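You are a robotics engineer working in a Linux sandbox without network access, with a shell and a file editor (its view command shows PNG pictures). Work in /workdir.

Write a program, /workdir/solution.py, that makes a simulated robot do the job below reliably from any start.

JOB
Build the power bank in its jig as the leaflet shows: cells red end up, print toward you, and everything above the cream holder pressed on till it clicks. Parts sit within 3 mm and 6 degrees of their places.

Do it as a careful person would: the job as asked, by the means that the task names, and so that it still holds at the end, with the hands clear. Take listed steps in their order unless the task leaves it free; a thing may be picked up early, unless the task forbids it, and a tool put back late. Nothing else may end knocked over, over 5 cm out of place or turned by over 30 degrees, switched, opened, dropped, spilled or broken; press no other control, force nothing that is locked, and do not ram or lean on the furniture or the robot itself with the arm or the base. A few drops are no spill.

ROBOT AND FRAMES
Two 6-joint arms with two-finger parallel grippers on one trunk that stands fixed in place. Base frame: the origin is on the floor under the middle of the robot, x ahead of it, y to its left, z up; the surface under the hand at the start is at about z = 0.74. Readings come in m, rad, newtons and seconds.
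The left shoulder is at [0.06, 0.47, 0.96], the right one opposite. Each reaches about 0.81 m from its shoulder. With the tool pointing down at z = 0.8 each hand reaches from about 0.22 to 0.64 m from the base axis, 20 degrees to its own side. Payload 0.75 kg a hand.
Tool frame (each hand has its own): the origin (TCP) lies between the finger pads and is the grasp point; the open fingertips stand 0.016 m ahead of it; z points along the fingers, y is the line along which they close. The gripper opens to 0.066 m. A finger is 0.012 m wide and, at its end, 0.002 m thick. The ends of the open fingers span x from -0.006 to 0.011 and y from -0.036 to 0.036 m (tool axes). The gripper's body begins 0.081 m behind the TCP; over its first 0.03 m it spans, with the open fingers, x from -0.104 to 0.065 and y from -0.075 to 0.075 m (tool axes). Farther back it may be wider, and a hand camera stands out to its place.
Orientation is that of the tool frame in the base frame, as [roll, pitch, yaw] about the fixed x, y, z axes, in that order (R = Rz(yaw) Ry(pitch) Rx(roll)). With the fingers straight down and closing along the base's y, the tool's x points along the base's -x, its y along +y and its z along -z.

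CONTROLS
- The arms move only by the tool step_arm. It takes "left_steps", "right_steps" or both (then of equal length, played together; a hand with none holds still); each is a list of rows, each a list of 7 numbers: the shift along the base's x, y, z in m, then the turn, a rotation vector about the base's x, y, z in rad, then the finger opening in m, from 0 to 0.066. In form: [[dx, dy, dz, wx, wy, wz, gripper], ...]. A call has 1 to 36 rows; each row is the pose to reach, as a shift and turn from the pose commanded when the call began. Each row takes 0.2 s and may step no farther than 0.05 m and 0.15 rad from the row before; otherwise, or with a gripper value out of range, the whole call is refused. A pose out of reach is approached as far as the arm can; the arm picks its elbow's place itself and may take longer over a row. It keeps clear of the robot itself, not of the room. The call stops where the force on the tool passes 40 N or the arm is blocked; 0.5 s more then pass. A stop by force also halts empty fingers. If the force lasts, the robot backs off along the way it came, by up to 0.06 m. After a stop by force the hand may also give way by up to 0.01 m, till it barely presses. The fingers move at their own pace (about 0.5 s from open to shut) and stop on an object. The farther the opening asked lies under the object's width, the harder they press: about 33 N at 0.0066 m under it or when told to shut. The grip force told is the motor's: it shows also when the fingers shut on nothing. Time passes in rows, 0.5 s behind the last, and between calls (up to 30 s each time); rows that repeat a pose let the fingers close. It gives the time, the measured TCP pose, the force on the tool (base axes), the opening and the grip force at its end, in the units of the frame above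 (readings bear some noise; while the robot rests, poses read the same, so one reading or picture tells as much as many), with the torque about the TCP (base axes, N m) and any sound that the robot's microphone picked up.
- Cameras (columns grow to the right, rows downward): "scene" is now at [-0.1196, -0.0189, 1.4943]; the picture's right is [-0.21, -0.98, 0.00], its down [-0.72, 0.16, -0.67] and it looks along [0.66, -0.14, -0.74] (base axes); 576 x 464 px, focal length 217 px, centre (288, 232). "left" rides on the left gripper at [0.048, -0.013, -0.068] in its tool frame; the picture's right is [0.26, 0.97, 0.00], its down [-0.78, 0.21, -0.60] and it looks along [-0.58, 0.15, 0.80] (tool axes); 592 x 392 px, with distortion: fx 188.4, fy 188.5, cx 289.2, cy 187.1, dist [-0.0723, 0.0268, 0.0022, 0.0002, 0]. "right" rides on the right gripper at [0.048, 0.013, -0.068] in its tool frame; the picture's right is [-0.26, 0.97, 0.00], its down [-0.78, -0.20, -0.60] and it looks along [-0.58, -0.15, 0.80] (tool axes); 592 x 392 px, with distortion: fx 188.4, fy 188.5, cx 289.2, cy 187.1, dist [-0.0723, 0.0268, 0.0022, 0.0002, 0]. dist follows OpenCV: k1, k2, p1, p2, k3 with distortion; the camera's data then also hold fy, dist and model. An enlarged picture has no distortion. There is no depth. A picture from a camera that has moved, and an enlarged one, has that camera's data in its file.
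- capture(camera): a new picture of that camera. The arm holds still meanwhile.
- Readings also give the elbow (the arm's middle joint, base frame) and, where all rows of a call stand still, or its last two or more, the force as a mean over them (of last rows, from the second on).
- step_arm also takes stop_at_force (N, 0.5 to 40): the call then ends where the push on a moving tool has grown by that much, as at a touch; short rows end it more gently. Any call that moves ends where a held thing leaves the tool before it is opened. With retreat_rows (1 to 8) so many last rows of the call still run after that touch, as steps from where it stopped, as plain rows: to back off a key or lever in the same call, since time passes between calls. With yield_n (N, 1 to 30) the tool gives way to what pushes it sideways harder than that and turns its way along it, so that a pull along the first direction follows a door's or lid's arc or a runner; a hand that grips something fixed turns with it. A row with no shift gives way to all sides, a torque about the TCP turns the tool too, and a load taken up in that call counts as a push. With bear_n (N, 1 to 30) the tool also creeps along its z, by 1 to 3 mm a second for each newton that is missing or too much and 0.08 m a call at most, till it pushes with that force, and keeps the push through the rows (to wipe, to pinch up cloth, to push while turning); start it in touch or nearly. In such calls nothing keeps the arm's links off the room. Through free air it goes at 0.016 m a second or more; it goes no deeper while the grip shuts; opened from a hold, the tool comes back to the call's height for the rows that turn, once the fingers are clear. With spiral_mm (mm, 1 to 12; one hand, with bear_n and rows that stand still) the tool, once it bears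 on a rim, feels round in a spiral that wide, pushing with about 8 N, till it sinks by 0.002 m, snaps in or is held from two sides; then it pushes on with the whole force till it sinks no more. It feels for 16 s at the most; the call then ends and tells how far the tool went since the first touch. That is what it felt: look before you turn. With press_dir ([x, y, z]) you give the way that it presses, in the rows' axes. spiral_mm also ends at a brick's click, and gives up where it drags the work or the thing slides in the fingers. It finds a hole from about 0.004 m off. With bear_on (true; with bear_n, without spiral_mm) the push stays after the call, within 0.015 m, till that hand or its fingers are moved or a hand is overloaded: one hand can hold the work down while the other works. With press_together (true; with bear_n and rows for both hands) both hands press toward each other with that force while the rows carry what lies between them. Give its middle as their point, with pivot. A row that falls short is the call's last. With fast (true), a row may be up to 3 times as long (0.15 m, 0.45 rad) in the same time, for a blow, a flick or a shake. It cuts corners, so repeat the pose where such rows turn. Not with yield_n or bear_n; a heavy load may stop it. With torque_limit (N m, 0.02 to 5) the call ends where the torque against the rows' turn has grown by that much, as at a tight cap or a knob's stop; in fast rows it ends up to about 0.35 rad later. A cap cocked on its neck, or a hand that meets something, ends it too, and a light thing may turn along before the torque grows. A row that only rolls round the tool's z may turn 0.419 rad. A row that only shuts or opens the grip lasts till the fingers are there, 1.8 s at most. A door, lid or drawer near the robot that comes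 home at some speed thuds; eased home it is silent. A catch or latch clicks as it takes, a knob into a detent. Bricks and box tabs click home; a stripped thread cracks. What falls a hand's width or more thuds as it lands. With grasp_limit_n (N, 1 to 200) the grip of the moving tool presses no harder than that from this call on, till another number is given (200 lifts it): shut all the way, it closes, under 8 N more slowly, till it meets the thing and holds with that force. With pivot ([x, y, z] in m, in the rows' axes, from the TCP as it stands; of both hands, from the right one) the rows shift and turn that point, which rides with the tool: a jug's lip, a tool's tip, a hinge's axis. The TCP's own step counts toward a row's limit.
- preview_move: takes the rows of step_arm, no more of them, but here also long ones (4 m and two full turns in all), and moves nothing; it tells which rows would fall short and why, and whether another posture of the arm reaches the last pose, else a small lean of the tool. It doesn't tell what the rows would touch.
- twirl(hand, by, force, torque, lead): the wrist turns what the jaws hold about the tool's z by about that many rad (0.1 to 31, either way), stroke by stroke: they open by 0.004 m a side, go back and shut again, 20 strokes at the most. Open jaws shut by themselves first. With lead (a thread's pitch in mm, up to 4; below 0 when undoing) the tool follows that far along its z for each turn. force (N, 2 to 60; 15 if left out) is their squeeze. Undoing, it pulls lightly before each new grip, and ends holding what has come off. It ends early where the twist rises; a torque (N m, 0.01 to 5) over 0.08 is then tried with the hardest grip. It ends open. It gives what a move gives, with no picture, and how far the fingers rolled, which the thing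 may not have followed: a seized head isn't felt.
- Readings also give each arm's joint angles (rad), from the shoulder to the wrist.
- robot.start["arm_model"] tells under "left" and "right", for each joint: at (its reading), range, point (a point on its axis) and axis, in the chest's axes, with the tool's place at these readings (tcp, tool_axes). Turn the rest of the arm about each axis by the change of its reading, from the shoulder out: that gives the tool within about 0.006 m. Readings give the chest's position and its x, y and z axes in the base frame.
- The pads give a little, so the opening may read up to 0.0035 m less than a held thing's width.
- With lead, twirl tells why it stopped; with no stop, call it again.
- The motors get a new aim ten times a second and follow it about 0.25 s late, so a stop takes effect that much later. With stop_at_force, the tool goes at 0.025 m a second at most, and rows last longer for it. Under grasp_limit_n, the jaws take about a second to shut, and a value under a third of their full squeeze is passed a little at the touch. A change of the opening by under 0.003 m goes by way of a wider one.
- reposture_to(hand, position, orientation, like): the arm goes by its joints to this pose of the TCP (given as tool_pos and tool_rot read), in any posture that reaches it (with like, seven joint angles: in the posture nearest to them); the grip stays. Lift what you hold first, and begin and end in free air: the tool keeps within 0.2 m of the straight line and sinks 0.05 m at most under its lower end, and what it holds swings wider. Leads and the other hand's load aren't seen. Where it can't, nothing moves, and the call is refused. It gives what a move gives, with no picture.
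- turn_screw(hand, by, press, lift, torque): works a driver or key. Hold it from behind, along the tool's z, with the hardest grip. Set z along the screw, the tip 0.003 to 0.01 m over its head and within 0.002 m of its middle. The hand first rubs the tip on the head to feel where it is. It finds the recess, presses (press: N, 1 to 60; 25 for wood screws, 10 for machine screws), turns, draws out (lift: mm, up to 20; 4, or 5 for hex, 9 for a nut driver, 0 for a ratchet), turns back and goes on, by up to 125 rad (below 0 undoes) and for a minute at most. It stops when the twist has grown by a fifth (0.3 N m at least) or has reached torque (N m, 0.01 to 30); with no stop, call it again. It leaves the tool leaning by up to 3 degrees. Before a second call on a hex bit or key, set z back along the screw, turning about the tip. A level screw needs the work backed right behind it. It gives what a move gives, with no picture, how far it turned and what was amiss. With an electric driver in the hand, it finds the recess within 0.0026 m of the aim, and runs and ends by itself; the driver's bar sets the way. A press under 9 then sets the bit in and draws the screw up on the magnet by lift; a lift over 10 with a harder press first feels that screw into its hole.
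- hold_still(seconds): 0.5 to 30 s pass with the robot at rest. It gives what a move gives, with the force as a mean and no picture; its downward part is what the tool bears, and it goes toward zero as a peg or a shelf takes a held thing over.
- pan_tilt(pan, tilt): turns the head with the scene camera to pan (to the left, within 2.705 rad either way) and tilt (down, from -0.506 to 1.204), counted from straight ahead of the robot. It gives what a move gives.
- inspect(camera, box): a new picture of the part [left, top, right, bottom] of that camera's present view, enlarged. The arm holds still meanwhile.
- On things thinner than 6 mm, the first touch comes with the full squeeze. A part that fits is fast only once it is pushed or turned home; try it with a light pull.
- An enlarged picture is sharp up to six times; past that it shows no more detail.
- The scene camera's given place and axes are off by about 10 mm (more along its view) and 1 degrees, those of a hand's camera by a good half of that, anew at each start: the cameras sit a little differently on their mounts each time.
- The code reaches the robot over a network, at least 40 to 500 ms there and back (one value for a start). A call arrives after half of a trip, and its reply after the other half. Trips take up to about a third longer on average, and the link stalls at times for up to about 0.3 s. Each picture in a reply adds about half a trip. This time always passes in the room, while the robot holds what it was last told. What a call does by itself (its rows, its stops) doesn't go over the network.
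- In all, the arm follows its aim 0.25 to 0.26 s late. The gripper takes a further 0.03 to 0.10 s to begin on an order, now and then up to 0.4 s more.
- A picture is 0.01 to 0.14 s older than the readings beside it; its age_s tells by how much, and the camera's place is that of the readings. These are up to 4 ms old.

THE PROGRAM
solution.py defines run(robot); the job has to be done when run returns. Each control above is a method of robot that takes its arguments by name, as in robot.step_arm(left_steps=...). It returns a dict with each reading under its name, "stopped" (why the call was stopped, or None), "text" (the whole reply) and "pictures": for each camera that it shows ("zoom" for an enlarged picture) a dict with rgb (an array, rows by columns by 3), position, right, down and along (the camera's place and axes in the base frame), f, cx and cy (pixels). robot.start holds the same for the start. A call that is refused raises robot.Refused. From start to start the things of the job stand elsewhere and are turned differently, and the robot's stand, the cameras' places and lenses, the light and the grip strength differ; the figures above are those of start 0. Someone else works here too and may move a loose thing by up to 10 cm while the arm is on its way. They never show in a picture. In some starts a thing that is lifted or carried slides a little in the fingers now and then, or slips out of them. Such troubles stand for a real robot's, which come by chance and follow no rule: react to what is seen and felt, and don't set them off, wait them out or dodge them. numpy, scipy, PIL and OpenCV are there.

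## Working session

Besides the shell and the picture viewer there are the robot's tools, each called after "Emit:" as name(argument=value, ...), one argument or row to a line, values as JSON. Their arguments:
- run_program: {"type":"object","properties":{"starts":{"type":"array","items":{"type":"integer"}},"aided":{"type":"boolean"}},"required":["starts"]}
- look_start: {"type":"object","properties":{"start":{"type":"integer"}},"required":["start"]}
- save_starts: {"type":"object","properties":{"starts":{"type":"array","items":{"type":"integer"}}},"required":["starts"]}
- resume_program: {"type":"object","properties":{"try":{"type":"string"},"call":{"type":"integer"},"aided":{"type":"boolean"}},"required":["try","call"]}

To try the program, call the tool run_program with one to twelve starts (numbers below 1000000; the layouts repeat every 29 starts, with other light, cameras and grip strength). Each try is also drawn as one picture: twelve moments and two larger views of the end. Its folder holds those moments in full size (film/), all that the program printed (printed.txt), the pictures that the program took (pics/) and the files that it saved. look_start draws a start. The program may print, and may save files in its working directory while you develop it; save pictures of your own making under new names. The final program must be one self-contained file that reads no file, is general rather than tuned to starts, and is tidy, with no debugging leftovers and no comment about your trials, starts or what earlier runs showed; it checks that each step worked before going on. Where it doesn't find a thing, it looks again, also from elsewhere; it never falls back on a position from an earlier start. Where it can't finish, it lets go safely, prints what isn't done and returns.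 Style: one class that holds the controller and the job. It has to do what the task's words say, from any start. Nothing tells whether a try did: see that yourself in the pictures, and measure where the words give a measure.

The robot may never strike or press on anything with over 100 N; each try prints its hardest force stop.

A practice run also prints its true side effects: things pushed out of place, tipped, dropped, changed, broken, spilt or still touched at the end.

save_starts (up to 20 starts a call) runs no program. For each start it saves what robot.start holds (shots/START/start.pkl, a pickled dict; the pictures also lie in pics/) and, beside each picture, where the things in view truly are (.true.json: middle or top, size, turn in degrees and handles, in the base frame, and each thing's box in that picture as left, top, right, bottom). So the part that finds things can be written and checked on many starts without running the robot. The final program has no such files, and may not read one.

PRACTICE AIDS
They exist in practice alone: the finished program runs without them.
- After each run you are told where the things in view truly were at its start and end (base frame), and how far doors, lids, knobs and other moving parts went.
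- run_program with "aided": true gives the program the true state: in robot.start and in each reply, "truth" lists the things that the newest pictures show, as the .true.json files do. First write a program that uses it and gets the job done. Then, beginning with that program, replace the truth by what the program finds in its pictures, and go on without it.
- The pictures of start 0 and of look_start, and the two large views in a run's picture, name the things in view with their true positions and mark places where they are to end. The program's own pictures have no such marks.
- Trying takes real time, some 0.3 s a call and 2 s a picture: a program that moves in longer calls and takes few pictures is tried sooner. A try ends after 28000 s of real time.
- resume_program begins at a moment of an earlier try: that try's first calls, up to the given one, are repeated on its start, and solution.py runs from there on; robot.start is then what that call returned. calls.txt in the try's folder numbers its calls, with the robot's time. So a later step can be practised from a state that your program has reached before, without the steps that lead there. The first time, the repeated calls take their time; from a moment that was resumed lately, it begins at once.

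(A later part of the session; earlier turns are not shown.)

```bash
cd /workdir; ls; ls src dev runs | head -120; wc -l src/*; cat dev/sm.py
```

```text
dev
mos.py
pics
runs
shots
solution.py
src
start0
t1.py
dev:
_sol.py
an.py
an2.py
an3.py
base_ps.pkl
cal.pkl
calls.py
cmp.py
col1.py
colours1.pkl
crop.py
d1.py
d2.py
d3.py
e1.py
e2.py
e3.py
ed.py
ev.py
f1.py
f2.py
geo.py
go.sh
hand0.py
ideal.py
kin.py
lk.py
m1.py
m2.py
m3.py
m4.py
m5.py
m6.py
m7.py
m8.py
met.py
old
p1.py
p2.py
per1.py
pm.py
py
q.py
rec.py
sh1.py
sm.py
sol.py
src_034
src_035
src_036
src_038
station.py
station_P.pkl
sv.py
t2.py
t3.py
t4.py
t5.py
t6.py
t7.py
t8.py
t9.py
t9b.py
t9c.py
tile.py
top.py
tp.py
tr.py
util.py
vw.py
x1.py
x10.py
x11.py
x12.py
x2.py
x3.py
x4.py
x5.py
x6.py
x7.py
x8.py
x9.py
z.py

runs:
002_start1
003_start0
004_start1
004_start2
004_start3
004_start4
004_start5
004_start6
004_start7
004_start8
004_start9
006_start0
007_start0
008_start0
008_start2
008_start7
009_start0
010_start0
011_start0
012_start0
013_start0
014_start0
015_start0
016_start0
017_start0
018_start0
019_start0
020_start0
021_start0
022_start0
023_start0
024_start0
025_start0
025_start1
    83 src/a_pose.py
   201 src/b_shapes.py
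     9 src/build.py
   206 src/c_vision.py
   178 src/c_zcolour.py
   127 src/d_arm.py
   177 src/e_parts.py
   414 src/f_job.py
   240 src/g_plan.py
   380 src/h_handle.py
   192 src/i_survey.py
   133 src/j_job.py
  2340 total
"""sm.py run [parts] : one line per step of each start"""
import re,glob,sys
run=sys.argv[1]; parts=sys.argv[2].split(',') if len(sys.argv)>2 else None; only=sys.argv[3].split(',') if len(sys.argv)>3 else None
for f in sorted(glob.glob('/workdir/runs/%s_start*/log.txt'%run),key=lambda f:int(f.split('start')[1].split('/')[0])):
    k=f.split('start')[1].split('/')[0]; rows=[]
    if only and k not in only: continue
    for l in open(f):
        l=l.rstrip()
        if l.startswith('== '): rows.append([l.split()[1],'@'+(re.search(r'call (\d+)',l) or [0,''])[1]]); continue
        if not rows: continue
        o=rows[-1]; nums=lambda s:[float(x) for x in s.split()]
        if m:=re.match(r'  pick (\S+)( \w)?',l): o.append('P'+m[1]+(m[2] or '').strip())
        elif m:=re.match(r'  move \w+ (\w+) (\S+)',l): o.append(m[1]+(m[2] if m[1]=='seat' else ''))
        elif m:=re.match(r'   peck \d+ \[.*?\] (\S+) \[.*?\] \[(.*?)\]',l): o.append('k%.0f'%nums(m[2])[2]+('!' if float(m[1])>2.5 else ''))
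        elif m:=re.match(r'   (sunk|jab \d+) \[(.*?)\]',l): o.append(m[1][0]+'%.1f'%nums(m[2])[2])
        elif m:=re.match(r'   seated (\S+) \[(.*?)\]',l): o.append('S%.1f'%nums(m[2])[2]+('?' if float(m[1])<.5 else ''))
        elif m:=re.match(r'   press (\w+)',l): o.append('p:'+m[1][:2])
        elif m:=re.match(r'  SOUND \d+ heard (.*)',l): o.append('<%s>'%m[1].replace(' ',''))
        elif l.startswith('Snag'): o.append('[%s]'%l[6:-1].replace('the ',''))
        elif l.startswith('  STOPPED'): o.append('STOP')
        elif m:=re.match(r'  (blocker|shove) (.*)',l): o.append('{%s %s}'%(m[1],m[2][:30]))
    for o in rows:
        if not parts or o[0] in parts: print(k,' '.join(o)[:int(sys.argv[4]) if len(sys.argv)>4 else 420])
```

```bash
cd /workdir; cat src/build.py; cat src/f_job*; cat dev/go.sh; cat dev/x11.py
```

```text
import sys,glob
def source(extra=()):
    out=''
    for f in sorted(glob.glob('/workdir/src/[a-z]_*.py'))+list(extra):
        t=open(f).read().rstrip('\n')+'\n'
        out+=('' if not out else '\n' if t.startswith('    ') else '\n\n')+t
    return out
if __name__=='__main__':
    open('/workdir/solution.py','w').write(source(sys.argv[1:]))
# ---------------------------------------------------------------- the controller

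LEARNING = np.array([0.5, 0.6, 0.35, 0.15, 0.15, 0.15])
PARKED = np.array([-0.15, -0.45, 1.75, 0, 1.6, 0])


class Snag(Exception):
    """A step did not work out."""


class PowerBankBuilder:
    def __init__(self, robot):
        self.robot = robot
        self.random = np.random.default_rng(0)
        self.arms = [self.new_arm("right", 1), self.new_arm("left", -1)]
        self.lenses = robot.start["pictures"]
        self.room = pose(turn(Z * np.pi / 2), (-0.065, -0.6225, -0.748))
        self.head = EYE
        self.things = []
        self.last_seen = {}
        self.mat_colours = {}
        self.most_found = np.inf
        self.due = self.fast = self.popped = 0
        self.mishaps = self.fumbles = 0
        self.built = []
        self.note(robot.start)

    # ------------------------------------------------------------ talking to the robot

    @staticmethod
    def new_arm(name, side):
        mirror = np.diag([1, side, 1, 1]) @ MOUNT @ np.diag([side, 1, 1, 1])
        return Record(name=name, signs=np.array([side, 1, 1, side, 1, side]), shoulder=np.array([0.06, -0.47 * side, 0.96]),
                      mount=mirror, eye=mirror, base=EYE, bias=np.zeros(6), sightings=[], trim=np.zeros((2, 6)), ways=np.zeros(6),
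                      width=WIDEST, held=None, declined=np.zeros((0, 6)))

    @property
    def owed(self):
        """How many of the clicks that are due have not been heard, or have been undone."""
        return max(self.due - self.fast, 0)

    def note(self, reply):
        """Takes in a reply's readings; counts the parts that are fast, and how often one came loose while a click was owed."""
        heard = reply.get("heard") or ""
        self.fast += heard.count("snap") - heard.count("pop")
        self.popped = self.popped + heard.count("pop") if self.owed else 0
        for arm in self.arms:
            if arm.name + "_tool_pos" in reply:
                rot = Rotation.from_euler("xyz", reply[arm.name + "_tool_rot"]).as_matrix()
                arm.counted = np.array(reply[arm.name + "_joint angles"])[READ] * arm.signs
                arm.joints = joints_for(pose(rot, reply[arm.name + "_tool_pos"] - arm.shoulder), arm.counted, 0.08 * MM, 0.002)
                arm.opening = reply[arm.name + "_gripper_width"]
                if arm.held:
                    arm.held.pose = self.tool(arm) @ inverse(arm.grasp)
        return reply

    def call(self, control, mover=None, aim=None, **arguments):
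        """Runs one of the robot's controls, keeping track of the moving arm's aim and of what the hands hold."""
        reply = self.note(getattr(self.robot, control)(**arguments))
        stop = reply.get("stopped") or ""
        halted, short = "commanded pose is now" in stop, any("out of reach" in key for key in reply)
        if mover:
            mover.aim = mover.joints if halted else mover.joints + self.lead(mover, mover.joints, mover.ways) if short else aim
        if short:
            mover.declined = np.vstack([mover.declined, aim])
        for arm in self.arms:
            if arm.held and (arm.opening < 0.6 * arm.grip_width - MM or arm.name + " hand): the held thing left" in stop):
                thing, arm.held = arm.held, None
                if not self.on_stack(thing):
                    self.forget(thing)
                raise Snag("the %s slipped out of the fingers" % thing.part.name)
        if short or halted and "the held thing left" not in stop:
            raise Snag("the %s arm %s" % (mover.name, "was stopped" if halted else "fell short"))
        return reply

    def other(self, arm):
        return self.arms[arm is self.arms[0]]

    def tool(self, arm, joints=None):
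        """The tool's true pose in the station's frame."""
        return arm.base @ chain((arm.joints if joints is None else joints) + arm.bias)[0]

    def postures(self, arm, tools):
        return joint_solutions(inverse(arm.base) @ tools) - arm.bias

    @staticmethod
    def freedom(arm, joints):
        """The leeway of postures; there is none near one that the arm fell short of."""
        return np.where((np.abs(joints[..., None, :] - arm.declined).max(-1) < 0.25).any(-1), 0, leeway(joints))

    def posture_near(self, arm, tools, joints):
        """Of the two postures for each tool pose, the one nearer to these joints."""
        both = self.postures(arm, tools)
        first = np.abs(both[..., 0, :] - joints).sum(-1) < np.abs(both[..., 1, :] - joints).sum(-1)
        return np.where(first[..., None], both[..., 0, :], both[..., 1, :])

    # ------------------------------------------------------------ moving

    def lead(self, arm, joints, ways):
        """How far the joints' aims must lead them so that they move these ways (-1 to 1)."""
        torques = weight_torques(joints)
        trim = np.where(ways > 0, arm.trim[1], arm.trim[0])
        return ways * (DRAG + LOADED_DRAG * np.abs(torques)) - SAG * torques + np.abs(ways) * trim

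    def play(self, arm, aims, width=None):
        """Plays joint aims as rows of step_arm; the fingers take up a new opening in the last row."""
        stops = np.vstack([arm.aim, aims])
        tools = chain(stops)[0]
        strides = np.linalg.norm(offset(tools[:-1], tools[1:]).reshape(-1, 2, 3), axis=2) / [0.04, 0.12]
        aims = np.vstack([np.linspace(a, b, int(stride.max()) + 2)[1:] for a, b, stride in zip(stops, stops[1:], strides)])
        while len(aims) > 36:
            self.play(arm, aims[:30])
            aims = aims[30:]
        rows = np.c_[offset(chain(arm.aim)[0], chain(aims)[0]), np.full(len(aims), arm.width)]
        arm.width = rows[-1, 6] = arm.width if width is None else float(np.clip(width, 0, WIDEST))
        return self.call("step_arm", arm, aims[-1], **{arm.name + "_steps": rows.tolist()})

    def grip(self, arm, width):
        self.play(arm, [arm.aim], width)

    def relax(self, arm):
        """Takes the strain off the joints, so that the arm neither creeps nor bears on anything."""
        arm.ways = np.zeros(6)
        self.play(arm, [arm.joints + self.lead(arm, arm.joints, arm.ways)])

    def swing(self, arm, joints, splits=2):
        """Goes to a posture through free air, in shorter swings if the robot refuses a long one."""
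        ways = np.sign(joints - arm.joints)
        aim = np.clip(joints + self.lead(arm, joints, 0.7 * ways), LOWEST + 0.005, HIGHEST - 0.005)
        tool = chain(aim)[0]
        try:
            self.call("reposture_to", arm, aim, hand=arm.name, position=(tool[:3, 3] + arm.shoulder).tolist(),
                      orientation=Rotation.from_matrix(tool[:3, :3]).as_euler("xyz").tolist(), like=np.insert(aim * arm.signs, 2, 0).tolist())
            arm.ways = ways
            arm.trim *= 0.5
        except self.robot.Refused:
            if splits:
                for stop in ((arm.joints + joints) / 2, joints):
                    self.swing(arm, stop, splits - 1)
            else:
                rows = int(np.abs(joints - arm.joints).sum() / 0.06) + 2
                self.follow(arm, np.linspace(arm.joints, joints, min(rows, 35))[1:], learn=False)

    def follow(self, arm, path, width=None, learn=True):
        """Leads the joints along a path, taking up each joint's slack where it turns back."""
        start = last = arm.joints
        lag, aims, driven = arm.aim - arm.joints, [], np.zeros(6, bool)
        for joints in path:
            moving = np.abs(joints - last) > 0.0005
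            arm.ways = np.where(moving, np.sign(joints - last), arm.ways)
            driven |= moving
            lag = np.where(driven, self.lead(arm, joints, arm.ways), lag)
            if not aims:
                aims.append(start + lag)
            aims.append(joints + lag)
            last = np.where(moving, joints, last)
        reply = self.play(arm, aims, width)
        if learn:
            missing = LEARNING * np.clip(arm.aim - arm.joints - self.lead(arm, arm.joints, arm.ways), -0.008, 0.008)
            telling = np.maximum(np.abs(arm.joints - start), np.abs(last - start)) > 0.003
            arm.trim[(arm.ways > 0).astype(int), np.arange(6)] += np.where(driven & telling, missing, 0)
        return reply

    def straight(self, arm, start, goal, pace):
        """The joint path from a posture straight to a tool pose, in steps of pace metres at most."""
        begin = self.tool(arm, start)
        step = offset(begin, goal)
        rows = int(np.clip(np.ceil(max(np.linalg.norm(step[:3]), 0.2 * np.linalg.norm(step[3:])) / pace), 1, 34))
        return self.posture_near(arm, nudged(begin, np.outer(np.arange(1, rows + 1) / rows, step)), start)

    def glide(self, arm, goal, pace=8 * MM, width=None, learn=True):
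        path = self.straight(arm, arm.joints, goal, pace)
        if leeway(path).min() < 0:
            raise Snag("the way leads out of reach")
        return self.follow(arm, path, width, learn)

    def dip(self, arm, depth):
        """Lowers or raises the tool by the shoulder alone, so that it does not stray."""
        turns = np.linspace(0, -depth / jacobian(arm.joints)[2, 1], count(abs(depth), 2.5 * MM) + 1)[1:]
        self.follow(arm, arm.joints + np.outer(turns, np.eye(6)[1]), learn=False)

    def alight(self, arm, tool, point, tolerance, lever=0.0):
        """Lands a point of the tool where a pose has it, over the last stretch by the shoulder alone."""
        way_down = arm.base[:3, :3] @ jacobian(arm.joints, point)[:3, 1]
        ready = shifted(tool, way_down / way_down[2] * 3.7 * MM)
        self.glide(arm, ready, 4 * MM)
        miss = self.settle(arm, ready, [tolerance, tolerance, 2.5 * MM], point, 8, lever)
        before = carry(self.tool(arm), point) - carry(tool, point)  #D
        for _ in range(3):
            height = (carry(self.tool(arm), point) - carry(tool, point))[2]
            if height > 1.2 * MM:
                self.dip(arm, height + 1.5 * MM)
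        print("   alight", self.robot.n, round(miss, 1), (before * 1e3).round(1), ((carry(self.tool(arm), point) - carry(tool, point)) * 1e3).round(1))  #D

    def bear_down(self, arm, point, most, enough):
        """Bears down with a point of the tool, ever harder up to a force, till that is enough or something comes loose."""
        touching, give, popped = arm.aim, -jacobian(arm.joints, point)[2] / STIFFNESS, self.popped
        start = carry(self.tool(arm), point)  #D
        for shares in np.arange(1, 13).reshape(6, 2) / 12:
            if self.popped <= popped and not enough(shares[-1]):
                reply = self.play(arm, touching + np.outer(most * shares, give))
                print("    F %.1f" % (most * shares[-1]), ((carry(self.tool(arm), point) - start) * 1e3).round(1), reply[arm.name + "_force"])  #D
        self.relax(arm)

    def settle(self, arm, goal, tolerance, point=PAD, tries=4, lever=0.0):
        """Corrects the arm until a point of the tool is where the goal has it, within a tolerance along x, y and z.

        With a lever, all that lies so far from the point has to be about as near."""
        scale = np.r_[np.broadcast_to(tolerance, 3), [1.2 * MM / max(lever, 0.048)] * 3]
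        for attempt in range(tries + 1):
            tool = self.tool(arm)
            miss = np.r_[carry(goal, point) - carry(tool, point), offset(tool, goal)[3:]] / scale
            if np.linalg.norm(miss) < 1 or attempt == tries:
                return np.linalg.norm(miss)
            rows = np.kron(np.eye(2), arm.base[:3, :3]) @ jacobian(arm.joints + arm.bias, point) / scale[:, None]
            self.follow(arm, [arm.joints + np.linalg.solve(rows.T @ rows + np.eye(6) / 0.025 ** 2, rows.T @ miss)])

    def arm_solids(self, arm):
        """The hand, the forearm and what the hand holds, as (shape, pose) pairs."""
        _, axes, points = chain(arm.joints + arm.bias)
        forearm = arm.base @ pose(np.column_stack([np.cross(axes[2], axes[3]), axes[2], axes[3]]), points[2])
        return self.hand_solids(arm) + [(FOREARM_SHAPE, forearm)] + ([(arm.held.part.shape, arm.held.pose)] if arm.held else [])

    def put(self, thing, m):
        """Takes a thing to be at this pose, also within the hand that holds it."""
        thing.pose = m
        for arm in self.arms:
            if arm.held is thing:
                arm.grasp = inverse(m) @ self.tool(arm)

    def lying(self, but=None):
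        """The things that no hand holds, as (shape, pose) pairs."""
        return [(thing.part.shape, thing.pose) for thing in self.things if thing is not but and all(thing is not arm.held for arm in self.arms)]

    def obstacles(self, but=None, arm=None):
        """All that is in a hand's way; with an arm, the other arm too."""
        return placed((ROOM, EYE), (BODY, self.room), (STATION, EYE), (BASE, EYE), *self.lying(but), *(self.arm_solids(self.other(arm)) if arm else []))

    def arm_gaps(self, arm, joints, solids):
        """How far the arm and its load stay from the solids in these postures."""
        tools, _, points = chain(joints + arm.bias)
        tools, points = arm.base @ tools, carry(arm.base, points)
        forearm = points[:, 2:3] + np.linspace(0, 1, 8)[:, None] * (points[:, 3:4] - points[:, 2:3])
        gaps = np.minimum(hand_gaps(tools, arm.opening, solids), distances(forearm, solids, 0.07).min(1) - 0.045)
        if arm.held:
            gaps = np.minimum(gaps, distances(carry(tools @ inverse(arm.grasp), arm.held.part.points), solids).min(1))
        return gaps

    def way_to(self, arm, goal, solids):
        """Postures by way of which the arm gets to the goal without touching anything."""
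        start = arm.joints
        ends = self.arm_gaps(arm, np.array([start, goal]), solids)
        tips = self.tool(arm, np.array([start, goal]))[:, :3, 3]

        def free(a, b, margin):
            path = np.linspace(a, b, int(np.abs(b - a).max() / 0.04) + 3)
            away = np.linalg.norm(self.tool(arm, path)[:, None, :3, 3] - tips, axis=2)
            return (self.arm_gaps(arm, path, solids) > np.minimum((ends - MM + 0.12 * away).min(1), margin)).all()

        def raised(joints, by):
            return np.clip(joints + by * np.array([0, -1, 0.25, 0, 0, 0]), LOWEST + 0.05, HIGHEST - 0.05)

        for margin in (16 * MM, 8 * MM) * int(ends[1] > -4 * MM):
            routes = [[], [raised((start + goal) / 2, 0.2)], [raised((start + goal) / 2, 0.45)]]
            routes += [[raised(start, by), raised(goal, by)] for by in (0.12, 0.25, 0.5, 0.8)]
            routes += [[raised(end, self.random.uniform(0.05, 0.7)) + self.random.normal(0, 0.12, 6) * [1, 0, 1, 1, 1, 0] for end in (start, goal)] for _ in range(25)]
            for route in routes:
                stops = np.clip([start] + route + [goal], LOWEST, HIGHEST)
                if all(free(a, b, margin) for a, b in zip(stops, stops[1:])):
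                    return stops
        raise Snag("there is no free way for the %s arm" % arm.name)

    def travel(self, arm, goal):
        """Takes the arm to a posture, in swings that stay near straight lines."""
        stops = self.way_to(arm, goal, self.obstacles(arm=arm))
        for a, b in zip(stops, stops[1:]):
            for pieces in range(1, 6):
                tips = self.tool(arm, np.linspace(a, b, 8 * pieces + 1))[:, :3, 3]
                bows = np.array([tips[8 * i:8 * i + 9] - np.linspace(tips[8 * i], tips[8 * i + 8], 9) for i in range(pieces)])
                if np.linalg.norm(bows, axis=2).max() < 0.13 and bows[..., 2].min() > -0.03:
                    break
            for joints in np.linspace(a, b, pieces + 1)[1:]:
                self.swing(arm, joints)

    def park(self, arm):
        if np.abs(arm.joints - PARKED).max() > 0.1:
            self.travel(arm, PARKED)

    # ------------------------------------------------------------ looking

    def hand_solids(self, arm):
        return [(body, self.tool(arm)) for body in (fingers_shape(arm.opening), PALM_SHAPE)]

    def look(self, arm, points=None):
        """A picture from a hand's camera (the scene camera, without an arm), enlarged to frame the points."""
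        name = arm.name if arm else "scene"
        lens = self.lenses[name]
        size = np.array(lens["rgb"].shape[1::-1])
        low, high = np.zeros(2), size
        if points is not None:
            local = carry(inverse(self.tool(arm) @ arm.eye if arm else self.head), points.reshape(-1, 3))
            flat = np.clip(local[:, :2] / np.maximum(local[:, 2:], 0.01), -1.6, 1.6)
            k1, k2 = lens.get("dist", (0, 0))[:2]
            square = np.square(flat).sum(1, keepdims=True)
            pixels = np.clip(lens["f"] * flat * (1 + k1 * square + k2 * square ** 2) + [lens["cx"], lens["cy"]], 0, size)
            span = size * np.clip((np.ptp(pixels, axis=0) / size).max(), 1 / 6, 1)
            low = np.clip((pixels.min(0) + pixels.max(0) - span) / 2, 0, size - span)
            high = low + span
        pic = picture(self.call("inspect", camera=name, box=np.r_[low, high].round().astype(int).tolist())["pictures"]["zoom"])
        if arm:
            arm.joints = joints_for(shifted(pic.pose @ inverse(arm.mount), -arm.shoulder), arm.counted, 0.08 * MM, 0.001)
        pic.pose = self.tool(arm) @ arm.eye if arm else self.head
        pic.hands = [body for each in self.arms for body in self.arm_solids(each)[:1 if each is arm else 3]]
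        pic.name, pic.blockers = name, placed(*pic.hands).planes
        return pic

    def look_at(self, arm, thing, also=np.zeros((0, 3))):
        """A picture of a thing and of some more points, with all that may hide the thing."""
        middle = carry(thing.pose, thing.part.middle)
        pic = self.look(arm, np.vstack([middle + (carry(thing.pose, thing.part.points) - middle) * 1.15, middle + 0.02 * np.r_[np.eye(3), -np.eye(3)], also]))
        pic.blockers = placed(*pic.hands, *self.lying(thing), (BASE, EYE), (FIXTURES, EYE), (PLATFORM, self.room)).planes
        return pic

    def vantages(self, arm, target, distance, zeniths=(0, 50 * DEG), n=1500):
        """Postures from which the hand's camera sees a point above the fingertips."""
        zenith, azimuth, roll = self.random.uniform([zeniths[0], -np.pi, -np.pi], [zeniths[1], np.pi, np.pi], (n, 3)).T
        rot = turn(np.outer(azimuth, Z)) @ turn(np.outer(np.pi + zenith, Y)) @ turn(np.outer(roll, Z))
        cameras = pose(rot @ turn(-0.38 * X), target - distance * rot[:, :, 2])
        joints = self.postures(arm, cameras @ inverse(arm.eye)).reshape(-1, 6)
        return joints[self.freedom(arm, joints) > 0.4]

    # ------------------------------------------------------------ calibration

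    def find_station(self):
        """Finds the station with the scene camera, and so where the robot stands."""
        told = picture(self.lenses["scene"]).pose
        for cover in (spread([0.05, 0.03, 0.01], [0.02, 0.02, 0.03]), spread(0.005, 0.01)):
            self.head = self.room @ told
            self.stand()
            pic = self.look(None, STATION.corners[0] * 1.1)
            found = locate(STATION, EYE, pic, cover, 20000)
            self.head = inverse(found.pose) @ self.head
            step = offset(found.pose, EYE)
            self.room = pose(turn(step[5] * Z), step[:3] * [1, 1, 0]) @ self.room
        self.stand()
        pic.pose = self.head
        self.balance(pic)
        return found

    def stand(self):
        for arm in self.arms:
            arm.base = self.room @ pose(at=arm.shoulder)

    def find_fingers(self, arm):
        """Finds how the hand's camera sits, from the fingers in its pictures."""
        found = Record(pose=EYE, cover=about(spread(6 * MM, 0.008), EYE, arm.mount[:3, 3]))
        for width in (0.03, WIDEST):
            self.grip(arm, width)
            pic = self.look(arm, carry(self.tool(arm), np.array([(0, y, z) for y in (-0.04, 0.04) for z in (-0.025, 0.03)])))
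            pic.pose, pic.blockers = arm.mount, pic.blockers[:0]
            found = locate(fingers_shape(arm.opening), found.pose, pic, found.cover + spread(0.2 * MM, 0.001), 4000)
        arm.eye = inverse(found.pose) @ arm.mount
        arm.fingers = inverse(arm.eye), np.linalg.inv(np.linalg.cholesky(found.cover + spread(0.2 * MM, 0.002)))
        return found

    def sight_station(self, arm):
        """Takes the station in the hand camera's view as one more measurement of the arm."""
        pic = self.look(arm)
        doubt = 0.15 if len(arm.sightings) > 3 else 1
        found = locate(STATION, EYE, pic, about(spread(0.015 * doubt, 0.04 * doubt), EYE, pic.pose[:3, 3]), 5000)
        if found.match > 0.45 and found.seen > 80:
            self.balance(pic)
            cover = found.cover + about(spread(0.3 * MM, 0.0015), EYE, pic.pose[:3, 3])
            arm.sightings.append((arm.joints, inverse(pic.pose) @ found.pose, np.linalg.inv(np.linalg.cholesky(cover))))
            self.adjust(arm)
        return found

    def adjust(self, arm):
        """Fits the joints' zeros, the camera's mount and the shoulder's place to all sightings."""
        joints, stations, weights = map(np.array, zip(*arm.sightings))
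        eye, base = inverse(arm.fingers[0]), self.room @ pose(at=arm.shoulder)
        usual = np.array([0.01] * 3 + [0.04] * 3 + [0.015, 0.015, 0.004, 0.004, 0.004, 0.02])

        def misfit(p):
            arm.bias, arm.base, arm.eye = p[:6], nudged(base, p[6:12]), nudged(EYE, p[12:]) @ eye
            misses = weights @ offset(EYE, self.tool(arm, joints) @ arm.eye @ stations)[..., None]
            return np.r_[misses.ravel(), p[:12] / usual, arm.fingers[1] @ p[12:]]

        return misfit(least_squares(misfit, np.zeros(18), loss="soft_l1", f_scale=2, x_scale=0.01, diff_step=None, max_nfev=30).x)

    def calibrate(self, arm):
        side = arm.signs[0]
        for x, y in ((150, -150), (0, 0), (50, -100), (-50, -150), (0, 0), (150, -100), (-70, -100), (0, -50)):
            target = np.array([x if side > 0 else -x - 180, y, 0]) * MM
            joints = self.vantages(arm, target, 0.3)
            tools = self.tool(arm, joints)
            joints = joints[(carry(tools, SKIN[::4, :3])[..., 2].min(1) > 0.14) & (hand_gaps(tools, WIDEST, placed((ROOM, EYE))) > 0.015)]
            novelty = np.min([np.linalg.norm(np.sin((joints - before[0]) / 2), axis=1) for before in arm.sightings or [(PARKED,)]], axis=0)
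            self.swing(arm, joints[np.argmax(novelty - 0.08 * np.abs(joints - arm.joints).sum(1))])
            self.sight_station(arm)
        self.swing(arm, PARKED)

    def prepare(self):
        self.stand()
        for arm in self.arms:
            self.swing(arm, PARKED)
        print(round(self.find_station().match, 2), self.room[:3, 3])  #D
        for arm in self.arms:
            found = self.find_fingers(arm)
            self.calibrate(arm)
            arm.home = arm.base
            print(arm.name, round(found.match, 2), len(arm.sightings), round(self.adjust(arm).std(), 2))  #D
        self.midline = np.mean([arm.home[0, 3] for arm in self.arms])
        self.nearer = self.arms[int(self.midline > 0)]
#!/bin/bash
# go.sh exp.py 'python lines'
cd /workdir/src; echo "$2" > /tmp/params.py; python3 build.py ../dev/rec.py ../dev/hand0.py ../dev/$1 /tmp/params.py; cd ..; python3 -c "import solution"; date
class Full(Dev):
    report = []
    def try_step(self):
        part, seat = self.to_do()[0]; n = self.robot.n
        if n > LIMIT: raise Snag('call limit')
        print('==', part.name, (seat[:3, 3] * 1e3).round(), 'call', n, 'real %.0f' % (time.time() - self.robot.t0), 'owed', self.owed, 'try', self.mishaps)
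        ok = super().try_step()
        self.report.append('%s%s:%d' % (part.name[:2], '' if ok else '!', self.robot.n - n))
        return ok
def exp(job):
    try: job.build()
    finally: tell(' '.join(job.report), 'owed', job.owed, 'left', len(job.to_do()))
    job.look(None, box_corners((0, 0, .05), (.08, .05, .06)))
def run(robot): develop(robot, exp, Full)
```

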